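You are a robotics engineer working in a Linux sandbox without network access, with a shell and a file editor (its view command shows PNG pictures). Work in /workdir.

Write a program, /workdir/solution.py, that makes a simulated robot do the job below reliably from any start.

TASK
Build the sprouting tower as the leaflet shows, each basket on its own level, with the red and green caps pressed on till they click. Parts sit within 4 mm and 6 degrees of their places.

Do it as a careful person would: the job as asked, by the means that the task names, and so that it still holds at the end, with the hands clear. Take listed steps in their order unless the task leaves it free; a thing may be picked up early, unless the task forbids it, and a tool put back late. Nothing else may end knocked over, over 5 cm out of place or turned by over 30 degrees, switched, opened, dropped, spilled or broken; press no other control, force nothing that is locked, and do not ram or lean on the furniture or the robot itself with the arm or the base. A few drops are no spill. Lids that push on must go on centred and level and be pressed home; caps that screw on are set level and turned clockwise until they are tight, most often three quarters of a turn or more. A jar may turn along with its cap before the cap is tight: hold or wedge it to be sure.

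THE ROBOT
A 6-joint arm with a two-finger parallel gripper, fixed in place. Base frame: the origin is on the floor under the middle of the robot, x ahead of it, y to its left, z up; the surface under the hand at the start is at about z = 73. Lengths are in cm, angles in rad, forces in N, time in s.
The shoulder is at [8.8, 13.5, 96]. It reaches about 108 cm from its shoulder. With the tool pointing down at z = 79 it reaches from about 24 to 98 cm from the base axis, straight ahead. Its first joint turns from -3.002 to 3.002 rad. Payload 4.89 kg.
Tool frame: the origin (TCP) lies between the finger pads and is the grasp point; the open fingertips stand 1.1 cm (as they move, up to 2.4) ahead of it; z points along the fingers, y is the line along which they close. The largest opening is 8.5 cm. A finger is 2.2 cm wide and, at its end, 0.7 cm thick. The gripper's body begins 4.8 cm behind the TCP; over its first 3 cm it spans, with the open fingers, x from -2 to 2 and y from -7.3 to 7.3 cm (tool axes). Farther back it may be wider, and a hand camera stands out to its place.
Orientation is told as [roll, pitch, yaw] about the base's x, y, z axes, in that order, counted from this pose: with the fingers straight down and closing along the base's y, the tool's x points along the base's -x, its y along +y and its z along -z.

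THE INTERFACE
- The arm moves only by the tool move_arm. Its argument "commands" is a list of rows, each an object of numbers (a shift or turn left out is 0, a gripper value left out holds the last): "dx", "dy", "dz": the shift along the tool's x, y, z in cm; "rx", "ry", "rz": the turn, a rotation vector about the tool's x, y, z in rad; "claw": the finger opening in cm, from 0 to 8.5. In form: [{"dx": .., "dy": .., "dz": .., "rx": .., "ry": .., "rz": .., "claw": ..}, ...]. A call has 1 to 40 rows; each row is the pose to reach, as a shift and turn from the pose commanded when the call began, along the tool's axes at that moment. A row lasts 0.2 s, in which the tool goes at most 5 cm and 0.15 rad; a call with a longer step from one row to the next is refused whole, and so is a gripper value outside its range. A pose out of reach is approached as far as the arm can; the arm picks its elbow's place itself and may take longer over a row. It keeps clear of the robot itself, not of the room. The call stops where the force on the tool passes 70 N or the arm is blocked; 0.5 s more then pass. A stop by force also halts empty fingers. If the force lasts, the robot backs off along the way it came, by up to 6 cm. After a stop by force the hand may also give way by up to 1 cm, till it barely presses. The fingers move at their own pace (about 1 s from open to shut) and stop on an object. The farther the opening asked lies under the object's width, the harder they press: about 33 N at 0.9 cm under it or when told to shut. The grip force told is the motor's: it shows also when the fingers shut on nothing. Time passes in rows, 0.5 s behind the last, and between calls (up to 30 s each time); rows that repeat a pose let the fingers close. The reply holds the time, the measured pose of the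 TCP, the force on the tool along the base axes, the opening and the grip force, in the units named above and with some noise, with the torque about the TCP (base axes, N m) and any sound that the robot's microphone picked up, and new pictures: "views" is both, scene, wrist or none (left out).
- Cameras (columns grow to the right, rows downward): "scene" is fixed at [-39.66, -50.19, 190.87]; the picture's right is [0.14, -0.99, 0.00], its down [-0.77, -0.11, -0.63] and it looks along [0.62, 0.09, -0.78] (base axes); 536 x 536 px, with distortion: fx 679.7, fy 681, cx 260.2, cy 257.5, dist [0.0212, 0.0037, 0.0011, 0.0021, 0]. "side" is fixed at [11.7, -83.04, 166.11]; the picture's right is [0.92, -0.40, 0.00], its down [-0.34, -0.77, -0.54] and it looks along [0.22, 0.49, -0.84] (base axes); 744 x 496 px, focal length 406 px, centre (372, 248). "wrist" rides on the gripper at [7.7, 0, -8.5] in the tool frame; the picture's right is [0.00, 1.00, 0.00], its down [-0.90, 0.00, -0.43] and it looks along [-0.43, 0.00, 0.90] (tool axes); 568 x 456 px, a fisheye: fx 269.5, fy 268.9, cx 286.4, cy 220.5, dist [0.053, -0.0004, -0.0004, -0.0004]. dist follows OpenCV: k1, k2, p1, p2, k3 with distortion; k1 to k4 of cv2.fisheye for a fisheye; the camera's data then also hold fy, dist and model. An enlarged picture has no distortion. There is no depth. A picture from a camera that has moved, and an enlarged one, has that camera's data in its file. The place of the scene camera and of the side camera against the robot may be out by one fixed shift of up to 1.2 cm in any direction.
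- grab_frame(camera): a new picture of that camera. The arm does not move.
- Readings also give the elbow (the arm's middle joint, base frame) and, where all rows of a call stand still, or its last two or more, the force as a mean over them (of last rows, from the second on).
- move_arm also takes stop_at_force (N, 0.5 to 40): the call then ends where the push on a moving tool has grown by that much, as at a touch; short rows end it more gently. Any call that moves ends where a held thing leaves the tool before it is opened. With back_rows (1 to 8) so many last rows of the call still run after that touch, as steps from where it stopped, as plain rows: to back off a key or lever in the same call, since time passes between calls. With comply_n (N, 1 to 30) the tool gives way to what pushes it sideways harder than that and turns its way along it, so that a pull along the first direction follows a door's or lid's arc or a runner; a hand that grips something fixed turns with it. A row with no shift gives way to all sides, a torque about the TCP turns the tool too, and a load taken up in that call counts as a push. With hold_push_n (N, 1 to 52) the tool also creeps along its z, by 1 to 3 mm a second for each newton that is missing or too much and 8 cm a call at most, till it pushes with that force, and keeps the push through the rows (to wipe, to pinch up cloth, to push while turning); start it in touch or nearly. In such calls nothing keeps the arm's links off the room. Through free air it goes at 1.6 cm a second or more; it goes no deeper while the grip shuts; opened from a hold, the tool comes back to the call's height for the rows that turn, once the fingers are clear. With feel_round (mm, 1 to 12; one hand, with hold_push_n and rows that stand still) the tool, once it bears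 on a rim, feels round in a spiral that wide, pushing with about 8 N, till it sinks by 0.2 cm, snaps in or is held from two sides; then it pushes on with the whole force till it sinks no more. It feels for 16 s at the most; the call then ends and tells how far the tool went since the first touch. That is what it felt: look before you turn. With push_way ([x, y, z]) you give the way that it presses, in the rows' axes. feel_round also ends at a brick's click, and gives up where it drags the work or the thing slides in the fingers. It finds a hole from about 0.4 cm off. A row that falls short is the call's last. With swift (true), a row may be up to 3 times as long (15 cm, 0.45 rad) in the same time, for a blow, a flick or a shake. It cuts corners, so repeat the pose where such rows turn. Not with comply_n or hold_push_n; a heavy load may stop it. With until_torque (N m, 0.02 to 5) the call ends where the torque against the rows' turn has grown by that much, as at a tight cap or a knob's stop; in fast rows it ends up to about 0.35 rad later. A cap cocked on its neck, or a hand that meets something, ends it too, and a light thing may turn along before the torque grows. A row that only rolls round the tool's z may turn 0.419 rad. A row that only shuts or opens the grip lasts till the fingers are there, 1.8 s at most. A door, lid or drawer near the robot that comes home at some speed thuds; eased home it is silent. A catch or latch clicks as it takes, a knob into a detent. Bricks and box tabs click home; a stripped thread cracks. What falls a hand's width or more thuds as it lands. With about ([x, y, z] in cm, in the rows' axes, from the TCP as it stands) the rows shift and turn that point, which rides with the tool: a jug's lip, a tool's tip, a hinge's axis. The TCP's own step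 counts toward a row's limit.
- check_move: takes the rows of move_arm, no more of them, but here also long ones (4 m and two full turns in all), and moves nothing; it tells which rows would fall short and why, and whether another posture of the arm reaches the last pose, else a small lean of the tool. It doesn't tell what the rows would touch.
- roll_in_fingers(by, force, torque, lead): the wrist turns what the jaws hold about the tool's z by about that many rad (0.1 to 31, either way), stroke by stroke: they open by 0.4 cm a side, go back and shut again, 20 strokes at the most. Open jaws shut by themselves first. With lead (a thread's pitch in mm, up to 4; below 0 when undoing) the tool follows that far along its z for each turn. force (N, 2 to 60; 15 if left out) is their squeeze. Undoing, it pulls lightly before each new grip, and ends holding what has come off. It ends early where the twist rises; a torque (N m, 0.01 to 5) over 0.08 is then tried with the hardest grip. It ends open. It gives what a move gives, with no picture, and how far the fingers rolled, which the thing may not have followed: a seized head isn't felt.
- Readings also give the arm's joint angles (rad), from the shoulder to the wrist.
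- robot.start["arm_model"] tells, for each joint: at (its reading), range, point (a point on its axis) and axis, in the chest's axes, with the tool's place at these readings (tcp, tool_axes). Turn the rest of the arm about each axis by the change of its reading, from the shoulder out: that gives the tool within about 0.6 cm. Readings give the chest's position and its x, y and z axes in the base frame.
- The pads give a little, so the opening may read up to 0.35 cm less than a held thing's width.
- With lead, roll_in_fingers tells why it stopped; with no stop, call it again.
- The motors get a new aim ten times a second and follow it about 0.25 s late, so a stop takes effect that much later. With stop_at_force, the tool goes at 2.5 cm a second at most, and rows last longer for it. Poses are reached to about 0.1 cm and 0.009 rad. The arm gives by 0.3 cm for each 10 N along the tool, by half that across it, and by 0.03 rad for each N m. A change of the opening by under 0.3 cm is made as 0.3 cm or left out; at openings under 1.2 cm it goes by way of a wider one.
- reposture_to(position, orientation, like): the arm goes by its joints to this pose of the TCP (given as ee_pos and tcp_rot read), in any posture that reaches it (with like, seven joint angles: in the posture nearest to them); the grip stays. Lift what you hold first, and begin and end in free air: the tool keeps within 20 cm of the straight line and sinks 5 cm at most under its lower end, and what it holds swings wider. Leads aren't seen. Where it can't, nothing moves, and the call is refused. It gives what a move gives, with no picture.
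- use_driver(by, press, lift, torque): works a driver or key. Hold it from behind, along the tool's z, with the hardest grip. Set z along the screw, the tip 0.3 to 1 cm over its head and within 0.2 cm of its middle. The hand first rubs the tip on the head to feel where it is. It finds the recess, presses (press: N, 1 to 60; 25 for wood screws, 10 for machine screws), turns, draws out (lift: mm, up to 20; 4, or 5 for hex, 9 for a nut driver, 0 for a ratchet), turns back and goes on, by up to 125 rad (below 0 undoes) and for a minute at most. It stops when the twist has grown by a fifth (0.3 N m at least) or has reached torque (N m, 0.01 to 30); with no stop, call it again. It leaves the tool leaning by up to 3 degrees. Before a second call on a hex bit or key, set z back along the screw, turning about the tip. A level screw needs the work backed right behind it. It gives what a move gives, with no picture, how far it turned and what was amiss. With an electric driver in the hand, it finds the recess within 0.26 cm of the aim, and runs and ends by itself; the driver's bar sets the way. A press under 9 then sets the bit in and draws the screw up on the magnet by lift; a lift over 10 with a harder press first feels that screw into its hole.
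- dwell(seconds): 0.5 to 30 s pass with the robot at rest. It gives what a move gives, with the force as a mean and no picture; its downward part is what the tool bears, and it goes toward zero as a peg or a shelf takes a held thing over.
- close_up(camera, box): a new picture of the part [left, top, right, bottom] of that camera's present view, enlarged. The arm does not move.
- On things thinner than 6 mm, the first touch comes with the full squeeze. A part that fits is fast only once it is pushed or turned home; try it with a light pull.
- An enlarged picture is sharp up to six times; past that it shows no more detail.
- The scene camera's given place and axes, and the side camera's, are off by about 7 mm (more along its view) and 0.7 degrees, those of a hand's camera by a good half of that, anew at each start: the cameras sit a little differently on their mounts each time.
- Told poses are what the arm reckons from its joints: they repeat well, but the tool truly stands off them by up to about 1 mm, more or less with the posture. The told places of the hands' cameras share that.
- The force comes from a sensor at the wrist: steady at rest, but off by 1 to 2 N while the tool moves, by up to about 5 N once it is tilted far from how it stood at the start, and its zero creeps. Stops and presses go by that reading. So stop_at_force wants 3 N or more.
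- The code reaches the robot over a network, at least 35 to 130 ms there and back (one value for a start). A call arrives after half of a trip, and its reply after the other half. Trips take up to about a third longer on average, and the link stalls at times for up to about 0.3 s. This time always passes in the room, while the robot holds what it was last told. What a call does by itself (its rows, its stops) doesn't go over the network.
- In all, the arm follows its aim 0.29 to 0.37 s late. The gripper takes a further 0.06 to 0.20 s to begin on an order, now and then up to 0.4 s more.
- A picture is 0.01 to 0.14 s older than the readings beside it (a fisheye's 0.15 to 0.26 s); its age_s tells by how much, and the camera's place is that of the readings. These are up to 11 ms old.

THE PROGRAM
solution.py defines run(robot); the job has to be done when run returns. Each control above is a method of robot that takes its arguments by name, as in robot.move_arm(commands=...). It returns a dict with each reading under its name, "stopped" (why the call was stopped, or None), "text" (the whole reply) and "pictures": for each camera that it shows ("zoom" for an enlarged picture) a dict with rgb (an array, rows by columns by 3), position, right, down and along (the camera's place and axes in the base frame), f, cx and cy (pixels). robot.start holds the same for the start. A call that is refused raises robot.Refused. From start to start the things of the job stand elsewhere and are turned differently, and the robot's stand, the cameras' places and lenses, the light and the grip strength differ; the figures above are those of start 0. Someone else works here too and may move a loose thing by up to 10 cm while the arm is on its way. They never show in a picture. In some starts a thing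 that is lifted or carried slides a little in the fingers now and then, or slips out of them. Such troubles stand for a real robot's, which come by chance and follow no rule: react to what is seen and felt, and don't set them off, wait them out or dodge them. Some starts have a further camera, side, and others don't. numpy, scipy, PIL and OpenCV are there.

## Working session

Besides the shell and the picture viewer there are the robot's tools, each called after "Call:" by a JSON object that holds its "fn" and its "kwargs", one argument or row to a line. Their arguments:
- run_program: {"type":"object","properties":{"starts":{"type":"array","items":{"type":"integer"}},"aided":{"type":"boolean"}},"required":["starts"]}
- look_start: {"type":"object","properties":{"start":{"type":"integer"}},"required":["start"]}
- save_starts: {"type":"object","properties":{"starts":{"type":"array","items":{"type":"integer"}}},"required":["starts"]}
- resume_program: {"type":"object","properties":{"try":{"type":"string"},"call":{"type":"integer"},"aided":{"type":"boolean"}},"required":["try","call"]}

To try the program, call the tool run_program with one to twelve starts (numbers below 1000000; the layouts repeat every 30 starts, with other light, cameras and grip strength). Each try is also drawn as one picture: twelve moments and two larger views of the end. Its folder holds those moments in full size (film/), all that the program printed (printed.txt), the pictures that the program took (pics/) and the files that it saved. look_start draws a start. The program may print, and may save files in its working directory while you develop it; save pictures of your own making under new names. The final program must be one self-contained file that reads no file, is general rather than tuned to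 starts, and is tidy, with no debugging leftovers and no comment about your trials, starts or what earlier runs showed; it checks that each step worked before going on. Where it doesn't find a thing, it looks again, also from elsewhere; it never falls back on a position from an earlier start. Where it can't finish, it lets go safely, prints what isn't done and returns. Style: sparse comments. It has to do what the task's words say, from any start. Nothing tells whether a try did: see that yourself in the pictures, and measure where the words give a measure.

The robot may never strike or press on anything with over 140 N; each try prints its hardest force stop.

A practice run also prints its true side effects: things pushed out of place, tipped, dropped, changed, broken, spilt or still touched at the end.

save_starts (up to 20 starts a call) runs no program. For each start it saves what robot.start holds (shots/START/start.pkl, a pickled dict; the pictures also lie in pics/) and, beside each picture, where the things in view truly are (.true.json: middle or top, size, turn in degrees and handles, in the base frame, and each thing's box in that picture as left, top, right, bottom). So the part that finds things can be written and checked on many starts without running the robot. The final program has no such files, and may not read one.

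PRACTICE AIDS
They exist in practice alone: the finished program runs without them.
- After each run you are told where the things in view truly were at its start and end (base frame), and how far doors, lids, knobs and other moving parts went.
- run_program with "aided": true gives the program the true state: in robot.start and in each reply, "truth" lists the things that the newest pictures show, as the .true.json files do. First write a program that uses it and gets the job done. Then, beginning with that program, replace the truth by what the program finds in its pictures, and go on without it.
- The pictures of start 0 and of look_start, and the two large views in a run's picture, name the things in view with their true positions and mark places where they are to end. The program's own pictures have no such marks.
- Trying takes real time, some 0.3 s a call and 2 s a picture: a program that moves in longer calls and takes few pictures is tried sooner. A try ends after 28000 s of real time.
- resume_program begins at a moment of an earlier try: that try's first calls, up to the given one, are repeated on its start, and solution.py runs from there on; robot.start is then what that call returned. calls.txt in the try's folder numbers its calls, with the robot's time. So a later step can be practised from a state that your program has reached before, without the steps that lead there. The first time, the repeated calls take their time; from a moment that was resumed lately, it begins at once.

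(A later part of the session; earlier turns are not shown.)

```bash
cd /workdir; cat src/f_bench.py src/d_arm.py
```

```text
# ---------------------------------------------------------------- knowing the bench

SLANTS = (0, 0.45)


def base_with_pins(pose):
    return [Part(BASE, pose)] + [Part(PIN, pose @ Pose(corner + UP * BASE_TOP)) for corner in CORNERS]


def lid(centre, top, inner=0.0):
    """A column that stands for everything not yet known beyond a distance from the centre."""
    return np.array([[centre[0], centre[1], top, 300.0, inner]])


class Bench:
    """Where everything is, and how the hand gets about among it."""

    def __init__(self, robot):
        self.arm = Arm(robot)
        self.loose, self.tower, self.lost, self.pins = [], [], [], []
        self.held = self.ground = self.lost_at = None
        self.scenery = lid(SHOULDER, LEAFLET_TOP)

    @property
    def parts(self):
        return self.loose + self.tower

    def columns(self, skip=None):
        return np.vstack([self.scenery] + [part.columns() for part in self.parts + self.pins if part is not skip])

    def hazards(self):
        """The columns, and one more over the tower for lost parts that may rest on it."""
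        if not self.lost or self.lost_at is None:
            return self.columns()
        top = max(part.skin[:, 2].max() for part in self.tower) + max(kind.height for kind in self.lost)
        return np.vstack([self.columns(), (*self.tower[0].pose.p[:2], top - 1, BASE.radius + 3, 0)])

    def in_hand(self):
        """The held part, in the base frame."""
        return Part(self.held.kind, self.arm.measured @ self.held.pose)

    def balls(self, hand):
        balls = body_balls(hand, self.arm.width)
        if self.held:
            balls = np.vstack([balls, specks(hand(self.held.skin))])
        return balls

    def travel(self, goal):
        """Goes to the goal over everything in the way, rising and sinking straight at the ends."""
        a, b = posture(self.arm.hand), posture(goal)
        count = 2 + int(max(apart(self.arm.hand.p, goal.p) / 2.5, np.abs(b - a)[3:].max() / 0.12))
        poses, columns = [hand_at(joints) for joints in np.linspace(a, b, count)], self.hazards()
        if not self.held:
            columns = np.vstack([columns] + [(*part.middle[:2], part.skin[:, 2].max(), 9, 0) for part in self.loose])
        if self.lost:
            columns = np.vstack([columns, lid(SHOULDER, TALLEST_PART)])
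        least = np.array([pose.p[2] + headroom(self.balls(pose), columns, 3.0, 2.5) for pose in poses])
        heights = least.copy()
        for i, j in itertools.combinations(range(count), 2):
            heights[i:j + 1] = np.maximum(heights[i:j + 1], np.linspace(least[i], least[j], j - i + 1))
        self.arm.glide(*[pose.raised(height - pose.p[2]) for pose, height in zip(poses, heights)], goal,
                       step=3.0 if self.held else 4.0)

    def hover(self, point, height, spin=0.0):
        """Holds the camera at that height over the point, or as near to that as room and reach allow."""
        axes = hand_axes(bearing(point - SHOULDER) + spin)
        hand = Pose((point[0], point[1], height) - axes @ self.arm.eye.p, axes)
        for _ in range(40):
            hand = hand.raised(headroom(self.balls(hand), self.hazards(), 2.0, 2.0))
            outward, first_joint = unit((hand.p - SHOULDER) * (1, 1, 0)), posture(hand)[0]
            shift = (outward * ((posture(hand)[1] < 32) * 1.0 - (stretch(hand.raised(3)) > 78))
                     + np.cross(UP, outward) * (first_joint < FIRST_JOINT_END))
            if not shift.any():
                break
            hand = hand.shifted(1.5 * shift)
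        self.travel(hand)

    def peer(self, part, height, slant=0.0):
        """A close picture of the part from above; with a slant, from the side that shows more of its length."""
        outward, axis = unit((part.middle - SHOULDER) * (1, 1, 0)), part.pose.axis
        aside = np.cross(UP, outward)
        aside *= np.copysign(slant, aside @ axis * axis[2])
        self.hover(part.middle - height * (0.12 * outward + aside), part.middle[2] + height)
        return self.arm.zoom(part.skin)

    def look_down(self, point, height, spin=0.0):
        self.hover(point, height, spin)
        view = self.arm.look()
        view.load = self.held and self.in_hand()
        return view

    def find_base(self):
        view, outward = self.arm.first_view, bearing(self.arm.hand.p - SHOULDER)
        for angle in [*sorted(np.arange(-1.8, 1.0, 0.55), key=lambda angle: abs(angle + 0.4)), outward]:
            hits = hunt(BASE, [0], [view], patch(view.pose.p, 60, 0.8).reshape(-1, 3), [])
            if hits and hits[0][0] > 0.55:
                return hits[0][1]
            view = self.look_down(SHOULDER + 48 * heading(angle), TABLE + 41)
        raise Trouble("the base is nowhere to be seen")

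    def calibrate(self, base, views):
        """Finds how the camera sits on the hand, and the base with its pins, from views of the base."""
        sightings = []
        for view in views:
            trial = base.copy()
            if locate([trial], [view], [1.8, 1.8, 1.0, 0, 0, 0]) > 0.7:
                sightings.append((view.told, view.pose.local(trial.pose.p)))

        def misses(x):
            mount = self.arm.mount @ Pose(x[:3], turn(x[3:6]))
            return np.r_[np.ravel([(told @ mount)(point) - (*x[6:], TABLE) for told, point in sightings]) / 0.05,
                         x[:3] / 0.5, x[3:6] / 0.008]

        if len(sightings) < 4:
            raise Trouble("the base was not seen clearly")
        x = least_squares(misses, np.r_[np.zeros(6), base.pose.p[:2]], loss="soft_l1").x
        self.arm.mount.nudge(x[:6])
        trials = [base_with_pins(upright(*x[6:], TABLE, yaw)) for yaw in np.arange(0, 2 * np.pi / 3, 0.02)]
        self.tower = max(trials, key=lambda group: support(group[1:], views[-2:]))
        fit(self.tower, views, [0.3, 0.3, 0, 0, 0, 0.05], mount=self.arm.mount)
        if support(self.tower, views) < 0.65:
            raise Trouble("the views of the base do not agree")

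    def survey(self):
        self.scenery, self.loose, self.tower, self.lost = lid(SHOULDER, LEAFLET_TOP), [], [], []
        base = self.find_base()
        azimuth, far = bearing(base.pose.p - SHOULDER), apart(base.pose.p, SHOULDER)
        views = [self.look_down(SHOULDER + (far - 2) * heading(azimuth + angle), TABLE + 41)
                 for angle in (0.42, -0.42, 0)]
        hits = hunt(BASE, [0], views[-1:], patch(base.pose.p, 14, 0.6).reshape(-1, 3), [])
        if not hits:
            raise Trouble("the base was not found again")
        base, close = hits[0][1], []
        self.scenery = np.vstack([lid(base.pose.p, LEAFLET_TOP, 19), lid(base.pose.p, TALLEST_PART)])
        for spin, height, ahead, aside in ((0, 28, 9, 0), (1.5, 24, 3, -3), (-1.5, 24, 3, -3)):
            shift = turn(UP * (azimuth + spin)) @ (ahead, aside * np.sign(spin), 0)
            self.hover(base.pose.p - shift, TABLE + height, spin)
            close.append(self.arm.zoom(base.skin))
        self.calibrate(base, views + close)
        base = self.tower[0]
        self.ground = Ground(views, base)
        self.scenery = np.vstack([self.ground.columns, lid(base.pose.p, TALLEST_PART)])
        for tray in self.ground.trays:
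            outward = turn(UP * bearing(tray.p - SHOULDER))
            views += [self.look_down(tray.p + outward @ (-7, aside, 0), TABLE + 31) for aside in (-8, 8)]
        self.ground = Ground(views, base)
        self.scenery = self.ground.columns
        self.lost = [kind for kind, count in KIT.items() for _ in range(count)]
        spots = self.ground.spots(base.pose.p, self.ground.REACH)
        spots = spots[self.ground.inset(spots) > -12]
        for skipped, least, believed in ((POSTS, 0.8, lambda part: True), ((), 0.4, self.confirms)):
            hits = [hit for kind in dict.fromkeys(self.lost) if kind not in skipped
                    for hit in hunt(kind, [LYING * (kind in CAPS)], views, spots, self.parts, self.lost.count(kind))]
            self.take_in(hits, least, believed)
        for kind in dict.fromkeys(self.lost):
            self.search(kind)
        self.pins = [Part(PIN, part.pose) for part in self.loose if part.kind in POSTS and part.pose.lean < 0.1]

    def take_in(self, hits, least, believed):
        """Notes hits as lost parts that are found, the clearest first."""
        found = []
        for score, part in sorted(hits, key=lambda hit: -hit[0] - 0.01 * hit[1].kind.extent):
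            if score > least and part.kind in self.lost and fits(part, found) and believed(part):
                self.lost.remove(part.kind)
                self.loose.append(part)
                found.append(part)

    def confirms(self, part, slants=(0,)):
        """Whether close looks bear the part out. One from above alone may take a dish's ear for a post."""
        views = []
        for slant in slants:
            views.insert(0, self.peer(part, 21, slant))
            if self.study(part, views) < 0.62:
                return False
        return True

    def study(self, part, views):
        """Fits a loose part to close views, a cap both ways round; returns its support."""
        others, best = [other for other in self.parts if other is not part], part.copy()
        score = settle(best, views, others, False)
        if part.kind in CAPS:
            trial = Part(part.kind, part.pose @ Pose(UP * part.kind.height, DOWN))
            rival, rise = settle(trial, views, others, False), trial.pose.axis[2]
            if (rival > score) if abs(rise) < 0.9 else (shows_bore(best, views[-1]) == (rise < 0)):
                best, score = trial, rival
        if score < 0.85:
            trial = best.copy()
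            rival = settle(trial, views, others, True)
            if rival > score + 0.06:
                best, score = trial, rival
        sunk = self.ground.relief(others)(best.lowest) - best.lowest[2]
        ray = best.middle - views[-1].pose.p
        part.pose = best.pose.shifted(ray * sunk / ray[2] * (abs(sunk) < 0.6))
        return score

    def refresh(self):
        """Checks that the loose parts in view are where they were, and follows those that are not."""
        view = self.arm.look()
        for part in list(self.loose):
            if view.sees(part.skin, view.pixels(part.skin)).mean() < 0.8 or view.scale(part.middle) < 6:
                continue
            others = [other for other in self.parts if other is not part]
            if locate([part.copy()], [view], [0.4, 0.4, 0, 0, 0, 0], others=others) < 0.4:
                hits = hunt(part.kind, [part.pose.lean], [view], self.ground.spots(part.middle, 12), others)
                if hits and hits[0][0] > 0.7:
                    part.pose = hits[0][1].pose

    def lose(self, part):
        self.lost.append(part.kind)
        self.lost_at = part.middle

    def two_views(self, centre):
        outward = turn(UP * bearing(centre - SHOULDER))
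        return [self.look_down(centre + outward @ (-6, aside, 0), TABLE + 31) for aside in (-7, 7)]

    def search(self, wanted):
        """Looks for parts that have gone astray, first where one went and then all over the bench."""
        places = [(place.p, 30) for place in [*self.ground.trays, self.tower[0].pose]]
        places += [(place + 24 * heading(angle), 22) for place, _ in places for angle in np.arange(4) * np.pi / 2 + 0.8]
        for centre, reach in places if self.lost_at is None else [(self.lost_at, 20)] + places:
            if wanted not in self.lost or not self.ground.on_table(centre) or not 25 < apart(centre, SHOULDER) < 110:
                continue
            views, spots = self.two_views(centre), self.ground.spots(centre, reach)
            relief = self.ground.relief(self.parts + self.pins)
            for odd in (False, True):
                hits = [hit for kind in dict.fromkeys(self.lost)
                        for hit in hunt(kind, kind.leans(odd), views, spots, self.parts, self.lost.count(kind), relief)]
                self.take_in(hits, 0.5, lambda part: self.confirms(part, SLANTS))

    def find_tower(self):
        """Finds the tower again when it is not where it was."""
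        base = self.tower[0]
        views = self.two_views(base.pose.p)
        trials = [[part.copy() for part in self.tower]]
        if locate(trials[0], views, [1.0, 1.0, 0, 0, 0, 0.15]) < 0.6:
            for _, hit in hunt(BASE, [0], views, patch(base.pose.p, 14, 0.6).reshape(-1, 3), [])[:1]:
                for yaw in np.arange(-1.04, 1.05, 0.025):
                    moved = upright(*hit.pose.p[:2], TABLE, base.pose.yaw + yaw) @ base.pose.inverse()
                    trials.append([Part(part.kind, moved @ part.pose) for part in self.tower])
        best = max(trials, key=lambda group: support(group, views))
        fit(best, views, [0.3, 0.3, 0, 0, 0, 0.05])
        if support(best, views) < 0.5:
            raise Trouble("the tower is not seen")
        self.tower = best


# ---------------------------------------------------------------- the arm

SHOULDER = np.array([6.0, 0.0, 96.0])
FULL_STRETCH, WRIST_SIDE, WRIST_LINK, TOOL_LENGTH = 81.7, 13.4, 10.0, 24.2
FIRST_JOINT_END = -1.8
ROW_KEYS = ("dx", "dy", "dz", "rx", "ry", "rz")


class Trouble(Exception):
    """A step went wrong."""


def posture(hand):
    """First joint, reach of the wrist, height of the TCP, and the wrist's pitch, roll and spin."""
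    wrist = hand.p - TOOL_LENGTH * hand.axis - SHOULDER
    reach = np.sqrt(max(wrist[0] ** 2 + wrist[1] ** 2 - WRIST_SIDE ** 2, 1))
    first = bearing(wrist) - np.arctan2(WRIST_SIDE, reach)
    angles = Rotation.from_matrix(turn(-UP * first) @ hand.R @ DOWN).as_euler("YXZ")
    return np.array([first, reach, hand.p[2], *angles])


def hand_at(joints):
    plane = turn(UP * joints[0])
    R = plane @ Rotation.from_euler("YXZ", joints[3:]).as_matrix() @ DOWN
    x, y, _ = SHOULDER + plane @ (joints[1], WRIST_SIDE, 0) + TOOL_LENGTH * R[:, 2]
    return Pose((x, y, joints[2]), R)


def wrist_points(hand):
    """The middles of the three wrist joints, from the hand inwards."""
    first, _, _, pitch, _, _ = posture(hand)
    third = hand.p - TOOL_LENGTH * hand.axis
    second = third - WRIST_LINK * (np.cos(pitch) * heading(first) - np.sin(pitch) * UP)
    return np.array([third, second, second - WRIST_SIDE * heading(first + np.pi / 2)])


def stretch(hand):
    return float(np.linalg.norm(wrist_points(hand)[2] - SHOULDER))


def body_balls(hand, opening):
    """Balls round the hand, the wrist and the end of the forearm, in the base frame."""
    balls = hand_balls(round(opening, 1))
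    third, second, first = wrist_points(hand)
    forearm = unit(SHOULDER + UP * np.sqrt(max(FULL_STRETCH ** 2 - stretch(hand) ** 2, 0)) - first)
    links = [third - 2 * hand.axis, second, (second + third) / 2, (first + second) / 2, first,
             *[first + forearm * d for d in (7, 14, 21)]]
    return np.vstack([np.column_stack([hand(balls[:, :3]), balls[:, 3]]), np.column_stack([links, np.full(8, 6.2)])])


def between(a, b, share):
    return Pose(a.p + (b.p - a.p) * share, a.R @ turn(turn_of(a.R.T @ b.R) * share))


def spaced(path, step, ease=True):
    """Poses along the path, one for each row and at most a step apart."""
    legs = [max(np.linalg.norm(b.p - a.p) / step, a.angle_to(b) / 0.11, 1e-6)
            for a, b in zip(path, path[1:])]
    ends = np.r_[0, np.cumsum(legs)]
    speeds = np.ones(int(np.ceil(ends[-1])))
    if ease and ends[-1] > 1:
        speeds = np.r_[0.35, 0.7, speeds[1:], 0.6, 0.25]
    marks = np.interp(np.cumsum(speeds) / speeds.sum() * ends[-1], ends, np.arange(len(path)))
    return [between(path[k], path[k + 1], mark - k) for mark in marks for k in [min(int(mark), len(path) - 2)]]


class Arm:
    """Keeps track of the commanded pose, which rows are counted from."""

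    def __init__(self, robot):
        self.robot, self.mount, self.clicked = robot, Pose(), False
        self.note(robot.start)
        self.hand, self.adrift = self.measured, False
        self.first_view = self.view(robot.start["pictures"]["wrist"])
        self.eye = self.measured.inverse() @ self.first_view.told

    def note(self, reply):
        self.reply, self.width = reply, reply["width"]
        self.clicked |= bool(re.search(r"heard:.*(snap|click)", reply["text"]))
        self.measured = Pose(reply["ee_pos"], Rotation.from_euler("xyz", reply["tcp_rot"]).as_matrix() @ DOWN)

    def rows(self, poses):
        rows, vector = [], np.zeros(3)
        for step in (self.hand.inverse() @ pose for pose in poses):
            short = turn_of(step.R)
            vector = min(short, short - 2 * np.pi * unit(short), key=lambda v: np.linalg.norm(v - vector))
            rows.append(dict(zip(ROW_KEYS, map(float, [*step.p, *vector]))))
        return rows

    def reaches(self, goal):
        """Whether the arm can come straight down to the goal."""
        a, b = posture(self.hand), posture(goal.raised(12))
        path = [hand_at(a + (b - a) * share).raised(4) for share in (0.25, 0.5, 0.75)]
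        text = self.robot.check_move(commands=self.rows(path + [goal.raised(z) for z in (12, 6, 0)]))["text"]
        return not re.search(r"fall short: row (\d, )*[456]", text)

    def follow(self, poses, **options):
        """Runs through the poses; returns why it stopped early, or None."""
        while poses:
            swung = [self.hand.angle_to(pose) > 2.2 for pose in poses[:40]]
            count = swung.index(True) if any(swung) else 40
            self.note(self.robot.move_arm(commands=self.rows(poses[:count]), views="none", **options))
            self.hand, poses = poses[:count][-1], poses[count:]
            short = "out of reach" in self.reply["text"] or np.linalg.norm(self.measured.p - self.hand.p) > 2
            if self.reply["stopped"] or short:
                self.hand, self.adrift = self.measured, True
                return self.reply["stopped"] or "it fell short"
        return None

    def glide(self, *path, step=4.0):
        """Moves through free air and lets the hand settle."""
        reason = self.follow(spaced([self.hand, *path], step) + [path[-1]] * 2)
        if reason:
            raise Trouble(f"the arm stopped on its way: {reason}")
        astray = self.adrift or np.linalg.norm(self.measured.p - self.hand.p) > 0.15
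        self.hand, self.adrift = between(self.hand, self.measured, 1.0 if astray else 0.4), False

    def feel(self, goal, force, slow):
        """Goes to the goal, its last stretch slowly; tells whether a touch ended the move."""
        brake = between(goal, self.hand, slow / max(np.linalg.norm(goal.p - self.hand.p), slow))
        poses = spaced([self.hand, brake], 0.5, ease=False) + spaced([brake, goal], 0.15, ease=False)
        return bool(self.follow(poses, stop_at_force=force))

    def push(self, force, **options):
        """Pushes down from where the hand is with that force."""
        self.follow([self.hand] * 8, hold_push_n=force, push_way=(-UP @ self.hand.R).tolist(), **options)
        self.hand, self.adrift = self.measured, True

    def grip(self, opening):
        self.note(self.robot.move_arm(commands=[{"claw": float(np.clip(opening, 0, 8.5))}] * 2, views="none"))

    def view(self, picture):
        return View(picture, self.mount, self.measured, self.width)

    def look(self):
        return self.view(self.robot.grab_frame(camera="wrist")["pictures"]["wrist"])

    def zoom(self, points):
        """A picture that takes in the points, enlarged where that is of use."""
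        lens = copy.copy(self.first_view)
        lens.told = self.measured @ self.eye
        pixels = np.clip(lens.pixels(points), 20, lens.size - 20)
        side = int(max(np.ptp(pixels, axis=0).max() * 1.05 + 30, min(9 * lens.scale(points.mean(0)), 200)))
        if side > 280:
            return self.look()
        left, top = np.clip((pixels.min(0) + pixels.max(0) - side) // 2, 0, lens.size - side)
        box = [int(left), int(top), int(left + side), int(top + side)]
        return self.view(self.robot.close_up(camera="wrist", box=box)["pictures"]["zoom"])
```

```bash
cd /workdir; cat src/g_hands.py src/h_task.py
```

```text
# ---------------------------------------------------------------- taking and putting down

YAWS = np.arange(24) * np.pi / 12
STANDING = 0.7


class Grip:
    """A pose of the hand with the width between its fingers, and the opening that frees them."""

    def __init__(self, hand, width, cost=0.0, spare=1.6, behind=0.0):
        self.hand, self.width, self.cost, self.opening, self.behind = hand, width, cost, width + spare, behind

    @property
    def stops(self):
        """The hand comes straight down to the first of these, and goes on along its fingers."""
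        return [self.hand.shifted(-self.behind * self.hand.axis), self.hand] if self.behind else [self.hand]


def pinch(point, axes, width, past=0.0):
    """The hand with its fingertips so far past the point."""
    return Pose(point - axes[:, 2] * (fingertip(width) - past), axes)


def upright_grips(part):
    """Grips from over the top of a part that stands on its foot, more or less."""
    kind, pose = part.kind, part.pose
    along, behind = swing(UP, pose.axis), (kind.height - kind.nip) * (pose.lean > 0.12)
    if kind is DISH:
        hands = [pinch(pose(DISH_WALL * heading(side) + UP * kind.nip), pose.R @ hand_axes(side + flip), kind.width)
                 for side in np.pi * np.array([1 / 3, 1, 5 / 3]) for flip in (-LYING, LYING)]
        return [Grip(hand, kind.width, 2 - spare, spare, behind) for hand in hands for spare in (1.6, 1.0)]
    tilts, price = ((0, 0.2, 0.35, 0.5, -0.25), 5) if kind in POSTS else ((0, -0.15, 0.15, -0.3, 0.3), 14)
    return [Grip(pinch(pose(UP * (kind.nip + 1.2)), along @ hand_axes(yaw, tilt), kind.width, 1.2),
                 kind.width, price * abs(tilt), behind=behind)
            for yaw in YAWS for tilt in tilts]


def turning_grips(part):
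    """Grips on a part that does not stand on its foot; the tilted ones can turn it a quarter or more."""
    kind, toward, grips = part.kind, bearing(-part.pose.axis), []
    if kind in CAPS and part.pose.lean > 2.7:
        return [Grip(pinch(part.middle + UP * 0.3, hand_axes(yaw, tilt), kind.width, 0.5), kind.width)
                for yaw in YAWS for tilt in (-0.75, 0.75)]
    if kind is DISH:
        ears = [(part.pose(corner + UP * EAR_TOP / 2), bearing(part.pose.R @ corner)) for corner in CORNERS]
        return [Grip(pinch(ear, hand_axes(side, -tilt), EAR_WIDTH, 0.2), EAR_WIDTH, 1 - tilt)
                for ear, side in ears for tilt in (0.75, 0.95)]
    for tilt, flip, spare in itertools.product((0, 0.55, 0.7, 0.85, 0.95), (0, 1), (1.6, 0.9, 0.5)):
        axes = hand_axes(toward + np.pi, -tilt) if flip else hand_axes(toward, tilt)
        if kind.slender:
            places = [0.2 + 1.1 * np.cos(tilt)] if kind in CAPS else np.arange(1.2, kind.height - PEG, 0.5)
            for along in places:
                tips = part.pose(UP * along) + UP * (0.25 + 1.1 * np.sin(tilt) - kind.radius)
                cost = 3 / spare + abs(along - kind.nip - 0.5) * (kind in POSTS)
                grips.append(Grip(pinch(tips, axes, kind.width), kind.width, cost, spare))
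        elif tilt > max(part.pose.lean - LYING - 0.05, 0):
            hand = pinch(part.pose(UP * (kind.nip + 1.0)), axes, kind.width, 0.5)
            grips.append(Grip(hand, kind.width, 3 / spare, spare, 5.0))
    if kind in CAPS:
        grips += [Grip(pinch(part.middle + UP * lift, hand_axes(toward + flip, tilt), kind.height), kind.height,
                       2 + 3 / spare + abs(tilt) + 2 * lift, spare)
                  for flip in (-LYING, LYING) for tilt in (0, -0.3, 0.3)
                  for lift in (-0.6, -0.2, 0.15) for spare in (1.6, 0.9)]
    return grips


def resting_grips(held, width, spots, lean):
    """Poses of the hand that put the held part down on the spots, with about that lean."""
    tilts, axis = np.array(sorted(np.linspace(-1.1, 1.1, 111), key=abs)), held.pose.axis
    misses = np.abs(np.arccos(np.clip(-axis[0] * np.sin(tilts) - axis[2] * np.cos(tilts), -1, 1)) - lean)
    grips = []
    for allowed in held.kind.slack:
        for tilt, yaw in itertools.product(tilts[misses < allowed][:1], YAWS[::2]):
            axes = hand_axes(yaw, tilt)
            part = Part(held.kind, Pose(R=axes) @ held.pose)
            foot = np.r_[part.middle[:2], part.lowest[2]]
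            grips += [Grip(Pose(spot - foot, axes), width, 8 * allowed + 0.3 * k, 1.0) for k, spot in enumerate(spots)]
    return grips


def first(options, trouble):
    for option in options:
        return option
    raise Trouble(trouble)


class Handler(Bench):
    def __init__(self, robot):
        super().__init__(robot)
        self.failures, self.held_width, self.least_room = [], 0.0, 0.1

    def effort(self, hand, opening, columns):
        """How awkward a pose of the hand is; infinite if it cannot be had."""
        first_joint, _, _, _, roll, spin = posture(hand)
        reach = stretch(hand)
        if abs(spin) > 2.85 or roll < -0.75 or first_joint < -2.05 or reach < 18 or stretch(hand.raised(14)) > 80.3:
            return np.inf
        balls = body_balls(hand, opening)
        room = clearance(balls, columns)
        if room < self.least_room or (balls[:, 2] - balls[:, 3] < self.ground.height(balls[:, :3])).any():
            return np.inf
        return (1.5 * max(2.0 - room, 0) ** 2 + 0.12 * spin ** 2 + 0.1 * max(34 - reach, 0)
                + 25 * max(FIRST_JOINT_END - first_joint, 0)
                + 0.15 * hand.angle_to(self.arm.hand) + sum(2.0 for tried in self.failures if tried.near(hand, 2, 0.5)))

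    def ranked(self, grips, skip=None, useful=lambda grip: True):
        """The useful grips that can be had, the handiest first."""
        columns = self.columns(skip)
        costs = [grip.cost + max(self.effort(hand, grip.opening, columns) for hand in grip.stops) for grip in grips]
        candidates = (grips[index] for index in np.argsort(costs) if np.isfinite(costs[index]) and useful(grips[index]))
        return (grip for grip in itertools.islice(candidates, 24) if self.arm.reaches(grip.hand))

    def inspect(self, part, views):
        if self.study(part, views) < 0.55:
            self.loose.remove(part)
            self.lose(part)
            raise Trouble(f"the {part.kind.name} is not where it was")

    def examine(self, part):
        """Inspects a part from above, where its two ends are told apart best; returns the views."""
        views = [self.peer(part, 16 + part.kind.height / 2)]
        self.inspect(part, views)
        return views

    def just_above(self, hand, opening, part):
        hand = hand.raised(2)
        return hand.raised(headroom(body_balls(hand, opening), part.columns(), 2.0, 1.5))

    def aim(self, part, choose, views):
        """Brings the hand just above the grip that choose() gives, and corrects that grip by a close look."""
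        for _ in range(4):
            grip, before = choose(), part.pose
            self.arm.grip(grip.opening)
            self.failures.append(grip.hand)
            self.travel(self.just_above(grip.stops[0], grip.opening, part))
            self.failures.pop()
            self.refresh()
            if apart(before.p, part.pose.p) < 1:
                self.inspect(part, [*views, self.arm.zoom(part.skin)])
            elif views:
                views = self.examine(part)
                continue
            grip.hand = part.pose @ before.inverse() @ grip.hand
            room = clearance(body_balls(grip.hand, grip.opening), self.columns(part))
            if before.near(part.pose, 0.9, 0.1) and room > self.least_room - 0.2:
                return grip
        raise Trouble(f"the {part.kind.name} does not hold still")

    def pick(self, part, choose, views=()):
        grip, name = self.aim(part, choose, views), part.kind.name
        self.failures.append(grip.hand)
        self.arm.glide(grip.stops[0].raised(self.arm.hand.p[2] - grip.stops[0].p[2]))
        for hand in grip.stops:
            if self.arm.feel(hand, 5, 0.8) and self.arm.hand.p[2] > hand.p[2] + 0.35:
                raise Trouble(f"the fingers met something over the {name}")
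        self.arm.grip(grip.width - 0.9)
        if not max(grip.width - 0.45, 0.15) < self.arm.width < grip.width + 0.35:
            self.arm.grip(grip.opening)
            raise Trouble(f"the fingers missed the {name}")
        self.failures.pop()
        self.loose.remove(part)
        self.held, self.held_width = Part(part.kind, self.arm.measured.inverse() @ part.pose), self.arm.width
        self.arm.glide(self.arm.hand.raised(3))

    def check_hold(self, view):
        """Finds how the part sits in the fingers, where it may have slid; tells whether it was seen."""
        spin = 0.03 if self.held.kind.folds else 0
        spread, give = np.array([[0.5, 0.1, 0.8, 0.01, 0.16, spin], [0.04, 0.05, 0.12, 0.003, 0.02, spin / 3]])
        for wider, tries, least in ((1, 4, 0.55), (2.5, 12, 0.48)):
            part = self.in_hand()
            if locate([part], [view], spread * wider, self.arm.measured.R, self.tower, tries, give * wider) > least:
                self.held.pose = self.arm.measured.inverse() @ part.pose
                return True
        return False

    def let_go(self):
        part = self.in_hand()
        self.arm.grip(self.held_width + 1.0)
        self.held = None
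        self.arm.glide(self.just_above(self.arm.hand, self.arm.width, part), step=2.0)
        return part

    def clear_spots(self, part):
        """Places with much room for the part, the best first; the trays are better than the bare table."""
        spots = self.ground.spots(self.tower[0].pose.p, self.ground.REACH, 2.0)
        inset, around = self.ground.inset(spots), np.array([(part.kind.radius + 10) * heading(yaw) for yaw in YAWS])
        safe = (inset > 0) | self.ground.on_table(spots[:, None] + around).all(1)
        keep = safe & (np.abs(inset) > part.kind.radius + 3)
        spots, bare = spots[keep], inset[keep] < 0
        columns = np.vstack([other.columns() for other in self.parts + self.pins if other is not part])
        room = (apart(spots[:, None], columns) - columns[:, 3]).min(1) - part.kind.radius
        merit = (np.minimum(room, 8) - 5 * bare - 0.15 * np.abs(apart(spots, SHOULDER) - 60)
                 - 0.12 * apart(spots, part.middle))
        chosen = []
        for index in np.argsort(-merit):
            if room[index] > 2.5 and len(chosen) < 6 and all(apart(spots[index], other) > 7 for other in chosen):
                chosen.append(spots[index])
        return chosen

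    def grips_to_rest(self, part, spots, lean, skip):
        """Grips by which a part that does not stand can be put on one of the spots with that lean."""
        def useful(grip):
            return any(self.rests_for(Part(part.kind, grip.hand.inverse() @ part.pose), grip.width, spots, lean, skip))

        return self.ranked(turning_grips(part), skip, useful)

    def rests_for(self, held, width, spots, lean, skip=None):
        """Ways to put the held part down with that lean; if lying, then so that it can be stood up."""
        columns = self.columns(skip)

        def useful(grip):
            part = Part(held.kind, grip.hand @ held.pose)
            return (clearance(specks(part.skin), columns) > 1.2
                    and (not lean or any(self.grips_to_rest(part, spots, 0, skip))))

        return self.ranked(resting_grips(held, width, spots, lean), skip, useful)

    def put_down(self):
        """Puts the held part on a clear spot, on its foot if the grip allows."""
        spots, name = self.clear_spots(self.in_hand()), self.held.kind.name
        for look in (True, False):
            ways = (grip for lean in (0, LYING) for grip in self.rests_for(self.held, self.held_width, spots, lean))
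            hand = first(ways, f"no room for the {name}").hand
            self.travel(hand.raised(3))
            if look:
                before = self.held.pose
                self.check_hold(self.arm.zoom(self.in_hand().skin))
                if before.near(self.held.pose, 0.4, 0.05):
                    break
        self.arm.feel(hand.raised(-0.3), 4, 1.1)
        self.failures.append(hand)
        part = self.let_go()
        if part.pose.lean < max(STANDING, part.kind.slack[-1] + 0.1):
            pivot = part.lowest
            part.pose = Pose(pivot, swing(part.pose.axis, UP)) @ Pose(-pivot) @ part.pose
            part.pose = upright(*part.pose.p[:2], self.ground.height(part.middle), part.pose.yaw)
        self.loose.append(part)
        return part

    def turn_up(self, part):
        """Gets a part a step nearer to standing: on to its foot, or else on to a spot with more room."""
        views = self.examine(part)
        if part.pose.lean < STANDING:
            return part
        spots = self.clear_spots(part)

        def choose():
            return first((grip for lean in (0, LYING) for grip in self.grips_to_rest(part, spots, lean, part)),
                         f"the {part.kind.name} cannot be taken")

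        self.pick(part, choose, views)
        return self.put_down()

    def fetch(self, kind):
        """Takes a part of this kind upright."""
        part = first(sorted((part for part in self.loose if part.kind is kind),
                            key=lambda part: (apart(part.middle, self.tower[0].pose.p) > 14, part.pose.lean > STANDING,
                                              apart(part.middle, SHOULDER))), f"no {kind.name} is found")
        for _ in range(4):
            if part.pose.lean > STANDING:
                part = self.turn_up(part)

        def choose():
            grips = upright_grips(part) if part.pose.lean < STANDING else []
            return first(self.ranked(grips, part), f"the {kind.name} cannot be taken")

        self.pick(part, choose)


# ---------------------------------------------------------------- the job

POST_DEPTH = 1.5


def leaflet_steps():
    """Each part in its turn, with its seat over the base and how far it slides on to it."""
    steps, level = [(GREEN_BASKET, UP * BASE_WELL, 2.1)], BASE_TOP
    for post, basket in ((LONG_POST, PURPLE_BASKET), (SHORT_POST, YELLOW_BASKET)):
        steps += [(post, corner + UP * level, POST_DEPTH) for corner in CORNERS]
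        level += post.height - PEG
        floor = UP * (level + DISH_FLOOR)
        steps += [(DISH, UP * level, PEG), (RED_CAP, floor, 1.5), (basket, floor, 2.4)]
        level += EAR_TOP
    return steps + [(DOME, floor, 5.6)] + [(GREEN_CAP, corner + UP * level, 1.4) for corner in CORNERS]


class Builder(Handler):
    def __init__(self, robot):
        super().__init__(robot)
        self.steps, self.shaken = leaflet_steps(), False

    def frame(self, seat):
        """The rigid parts of the tower near the level of a seat."""
        return [part for part in self.tower
                if part.kind in (BASE, PIN, DISH, *POSTS) and part.skin[:, 2].max() > seat.p[2] - 9]

    def seat_grip(self, offset):
        base, kind = self.tower[0].pose, self.held.kind
        grips = []
        for yaw in np.arange(3) * 2 * np.pi / 3 if kind.folds else YAWS:
            hand = base @ upright(*offset, yaw) @ self.held.pose.inverse()
            grips.append(Grip(hand, self.held_width, 0.15 * max(9 - apart(hand(self.arm.eye.p), base.p), 0), 1.0))
        return first(self.ranked(grips), f"the hand has no room at the seat of the {kind.name}")

    def line_up(self, offset, depth):
        """Brings the held part over its seat, and returns that seat as seen from there."""
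        kind, checked = self.held.kind, False
        for _ in range(4):
            hand, before = self.seat_grip(offset).hand, self.held.pose
            seat = hand @ before
            away = 0 if kind.slender else 3 * unit((seat.p - hand(self.arm.eye.p)) * (1, 1, 0))
            self.travel(hand.shifted(UP * (depth + (2.6 if kind.slender else 2.0)) + away))
            part, frame = self.in_hand(), self.frame(seat)
            near = np.vstack([member.skin for member in frame])
            near = near[(near[:, 2] > seat.p[2] - 1.2) & (apart(near, seat.p) < kind.radius + 5)]
            view = self.arm.zoom(np.vstack([part.skin, near]))
            if not self.check_hold(view):
                raise Trouble(f"the {kind.name} is not seen in the hand")
            if not before.near(self.held.pose, 1.0, 0.08):
                continue
            part, copies = self.in_hand(), [member.copy() for member in frame]
            others = [part] + [other for other in self.tower if other not in frame]
            locate(copies, [view], [0.3, 0.3, 0, 0, 0, 0.02], others=others)
            pins = [pin for pin in copies if kind is LONG_POST and pin.kind is PIN and apart(pin.pose.p, seat.p) < 1]
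            if support(pins or copies, [view], copies + others) < (0.25 if checked else 0.5):
                self.find_tower()
                checked = True
                continue
            moved = copies[0].pose @ frame[0].pose.inverse()
            self.tower, seat = [Part(member.kind, moved @ member.pose) for member in self.tower], moved @ seat
            return seat if kind.folds else Pose(seat.p, swing(part.pose.axis, UP) @ part.pose.R)
        raise Trouble(f"the {kind.name} could not be lined up with its seat")

    def sits(self, part, view):
        """Whether the view shows the part at that place."""
        seen, others = part.copy(), [other for other in self.tower if other is not part]
        score = locate([seen], [view], [0.3, 0.3, 0.3, 0.05, 0.05, 0.05 if part.kind.folds else 0], others=others)
        return score > 0.5 and np.linalg.norm(seen.skin - part.skin, axis=1).max() < 0.55

    def place(self, offset, depth):
        kind = self.held.kind
        seat = self.line_up(offset, depth)
        hand = seat @ self.held.pose.inverse()
        self.arm.glide(hand.raised(depth + 2.0), hand.raised(depth + 0.6), step=1.5)
        self.arm.clicked = False
        self.arm.feel(hand.raised(-0.8 if kind in CAPS else -0.5), 10 if kind in CAPS else 5, depth + 1.4)
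        if self.arm.measured.p[2] > hand.p[2] + 0.7 and any(apart(tried.p, hand.p) < 3 for tried in self.failures):
            self.arm.push(8, feel_round=3)
        part = Part(kind, seat)
        if self.arm.measured.p[2] > hand.p[2] + 0.7 or not (kind.slender or self.sits(part, self.arm.zoom(part.skin))):
            self.failures.append(hand)
            self.arm.glide(self.arm.hand.raised(hand.p[2] + depth + 2.0 - self.arm.hand.p[2]), step=1.0)
            raise Trouble(f"the {kind.name} did not go on to its seat")
        self.let_go()
        if not self.sits(part, self.arm.zoom(part.skin)):
            self.lose(part)
            raise Trouble(f"the {kind.name} did not stay on its seat")

    def press(self, cap):
        """Presses a cap home with the shut fingertips."""
        top = cap.pose(UP * cap.kind.height)
        hand = first(self.ranked([Grip(pinch(top, hand_axes(yaw), 0), 0, spare=0) for yaw in YAWS], cap),
                     "the cap cannot be pressed").hand
        self.arm.grip(0)
        self.travel(hand.raised(1.5))
        self.arm.feel(hand.raised(-0.4), 5, 1.2)
        for force in (22, 36, 52):
            if not self.arm.clicked:
                self.arm.push(force)
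        self.arm.glide(self.arm.hand.raised(5), step=1.5)
        if not self.arm.clicked:
            raise Trouble(f"the {cap.kind.name} did not click")

    def recover(self):
        """Notes a part that has left the fingers, and gets the hand free."""
        self.shaken = True
        self.arm.follow(spaced([self.arm.hand, self.arm.hand.raised(2)], 1.0))
        if self.held and self.arm.width < self.held_width - 0.22:
            self.lose(self.in_hand())
            self.held = None

    def fell_home(self, part):
        """Whether a part that was lost over its seat sits on it. A post that leans there is noted as loose."""
        if part.kind not in self.lost or self.lost_at is None or apart(self.lost_at, part.middle) > 4:
            return False
        view = self.peer(part, 19, 0.45 * (part.kind in POSTS))
        if self.sits(part, view):
            self.lost.remove(part.kind)
            return True
        if part.kind in POSTS:
            trials = [Part(part.kind, Pose(part.pose(0.5 * UP), turn(0.3 * heading(yaw)))) for yaw in YAWS[::3]]
            hits = [(settle(trial, [view], self.tower, True), trial) for trial in trials]
            self.take_in(hits, 0.5, lambda trial: self.confirms(trial, SLANTS))
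        return False

    def check_posts(self):
        """After a setback, makes sure that the posts that stand free are still on their pegs."""
        base = self.tower[0].pose
        if not self.shaken or any(apart(part.middle, base.p) < 11 and not part.kind.slender for part in self.loose):
            return
        for post in list(itertools.takewhile(lambda part: part.kind in POSTS, reversed(self.tower))):
            if not any(self.sits(post, self.peer(post, 19, slant)) for slant in SLANTS[::-1]):
                self.tower.remove(post)
                self.steps.insert(0, (post.kind, base.local(post.pose.p), POST_DEPTH))
                self.lose(post)
                raise Trouble(f"a {post.kind.name} has left its peg")
        self.shaken = False

    def attempt(self, setbacks):
        """Puts the next part on its seat."""
        kind, offset, depth = self.steps[0]
        self.least_room = 0.1 - 0.07 * max(setbacks - 2, 0)
        if self.held and (setbacks % 3 == 0 or self.in_hand().pose.lean > STANDING):
            self.put_down()
        if setbacks % 4 == 3:
            self.find_tower()
        if self.held or not self.fell_home(Part(kind, self.tower[0].pose @ upright(*offset))):
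            if not self.held:
                self.search(kind)
                self.check_posts()
                self.fetch(kind)
            self.place(offset, depth)

    def step(self):
        self.failures, self.arm.clicked = [], False
        self.persist(self.attempt, 12)
        kind, offset, _ = self.steps[0]
        self.tower.append(Part(kind, self.tower[0].pose @ upright(*offset)))
        if kind in CAPS and not self.arm.clicked:
            self.persist(lambda _: self.press(self.tower[-1]), 3)
        self.steps.pop(0)

    def persist(self, action, tries):
        """Repeats the action, telling it the number of setbacks, until it works."""
        for setbacks in range(tries):
            try:
                return action(setbacks)
            except Trouble:
                self.recover()
                if setbacks == tries - 1:
                    raise

    def build(self):
        self.persist(lambda _: self.survey(), 3)
        for _ in range(2 * len(self.steps)):
            self.step()
            if not self.steps:
                return
        raise Trouble("the posts do not stay on")

    def withdraw(self):
        """Puts down what the hand holds and raises it clear of the work."""
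        if self.held:
            try:
                self.persist(lambda _: self.held and self.put_down(), 2)
            except Trouble:
                self.arm.feel(self.arm.hand.raised(TABLE - self.arm.hand.p[2]), 4, 1.0)
                self.arm.grip(self.held_width + 1.0)
        self.arm.follow(spaced([self.arm.hand, self.arm.hand.raised(12)], 2.0))


def run(robot):
    builder = Builder(robot)
    try:
        builder.build()
    except (Trouble, robot.Refused) as trouble:
        print(f"Stopped: {trouble}. Not done: {', '.join(kind.name for kind, _, _ in builder.steps)}.")
    builder.withdraw()
```

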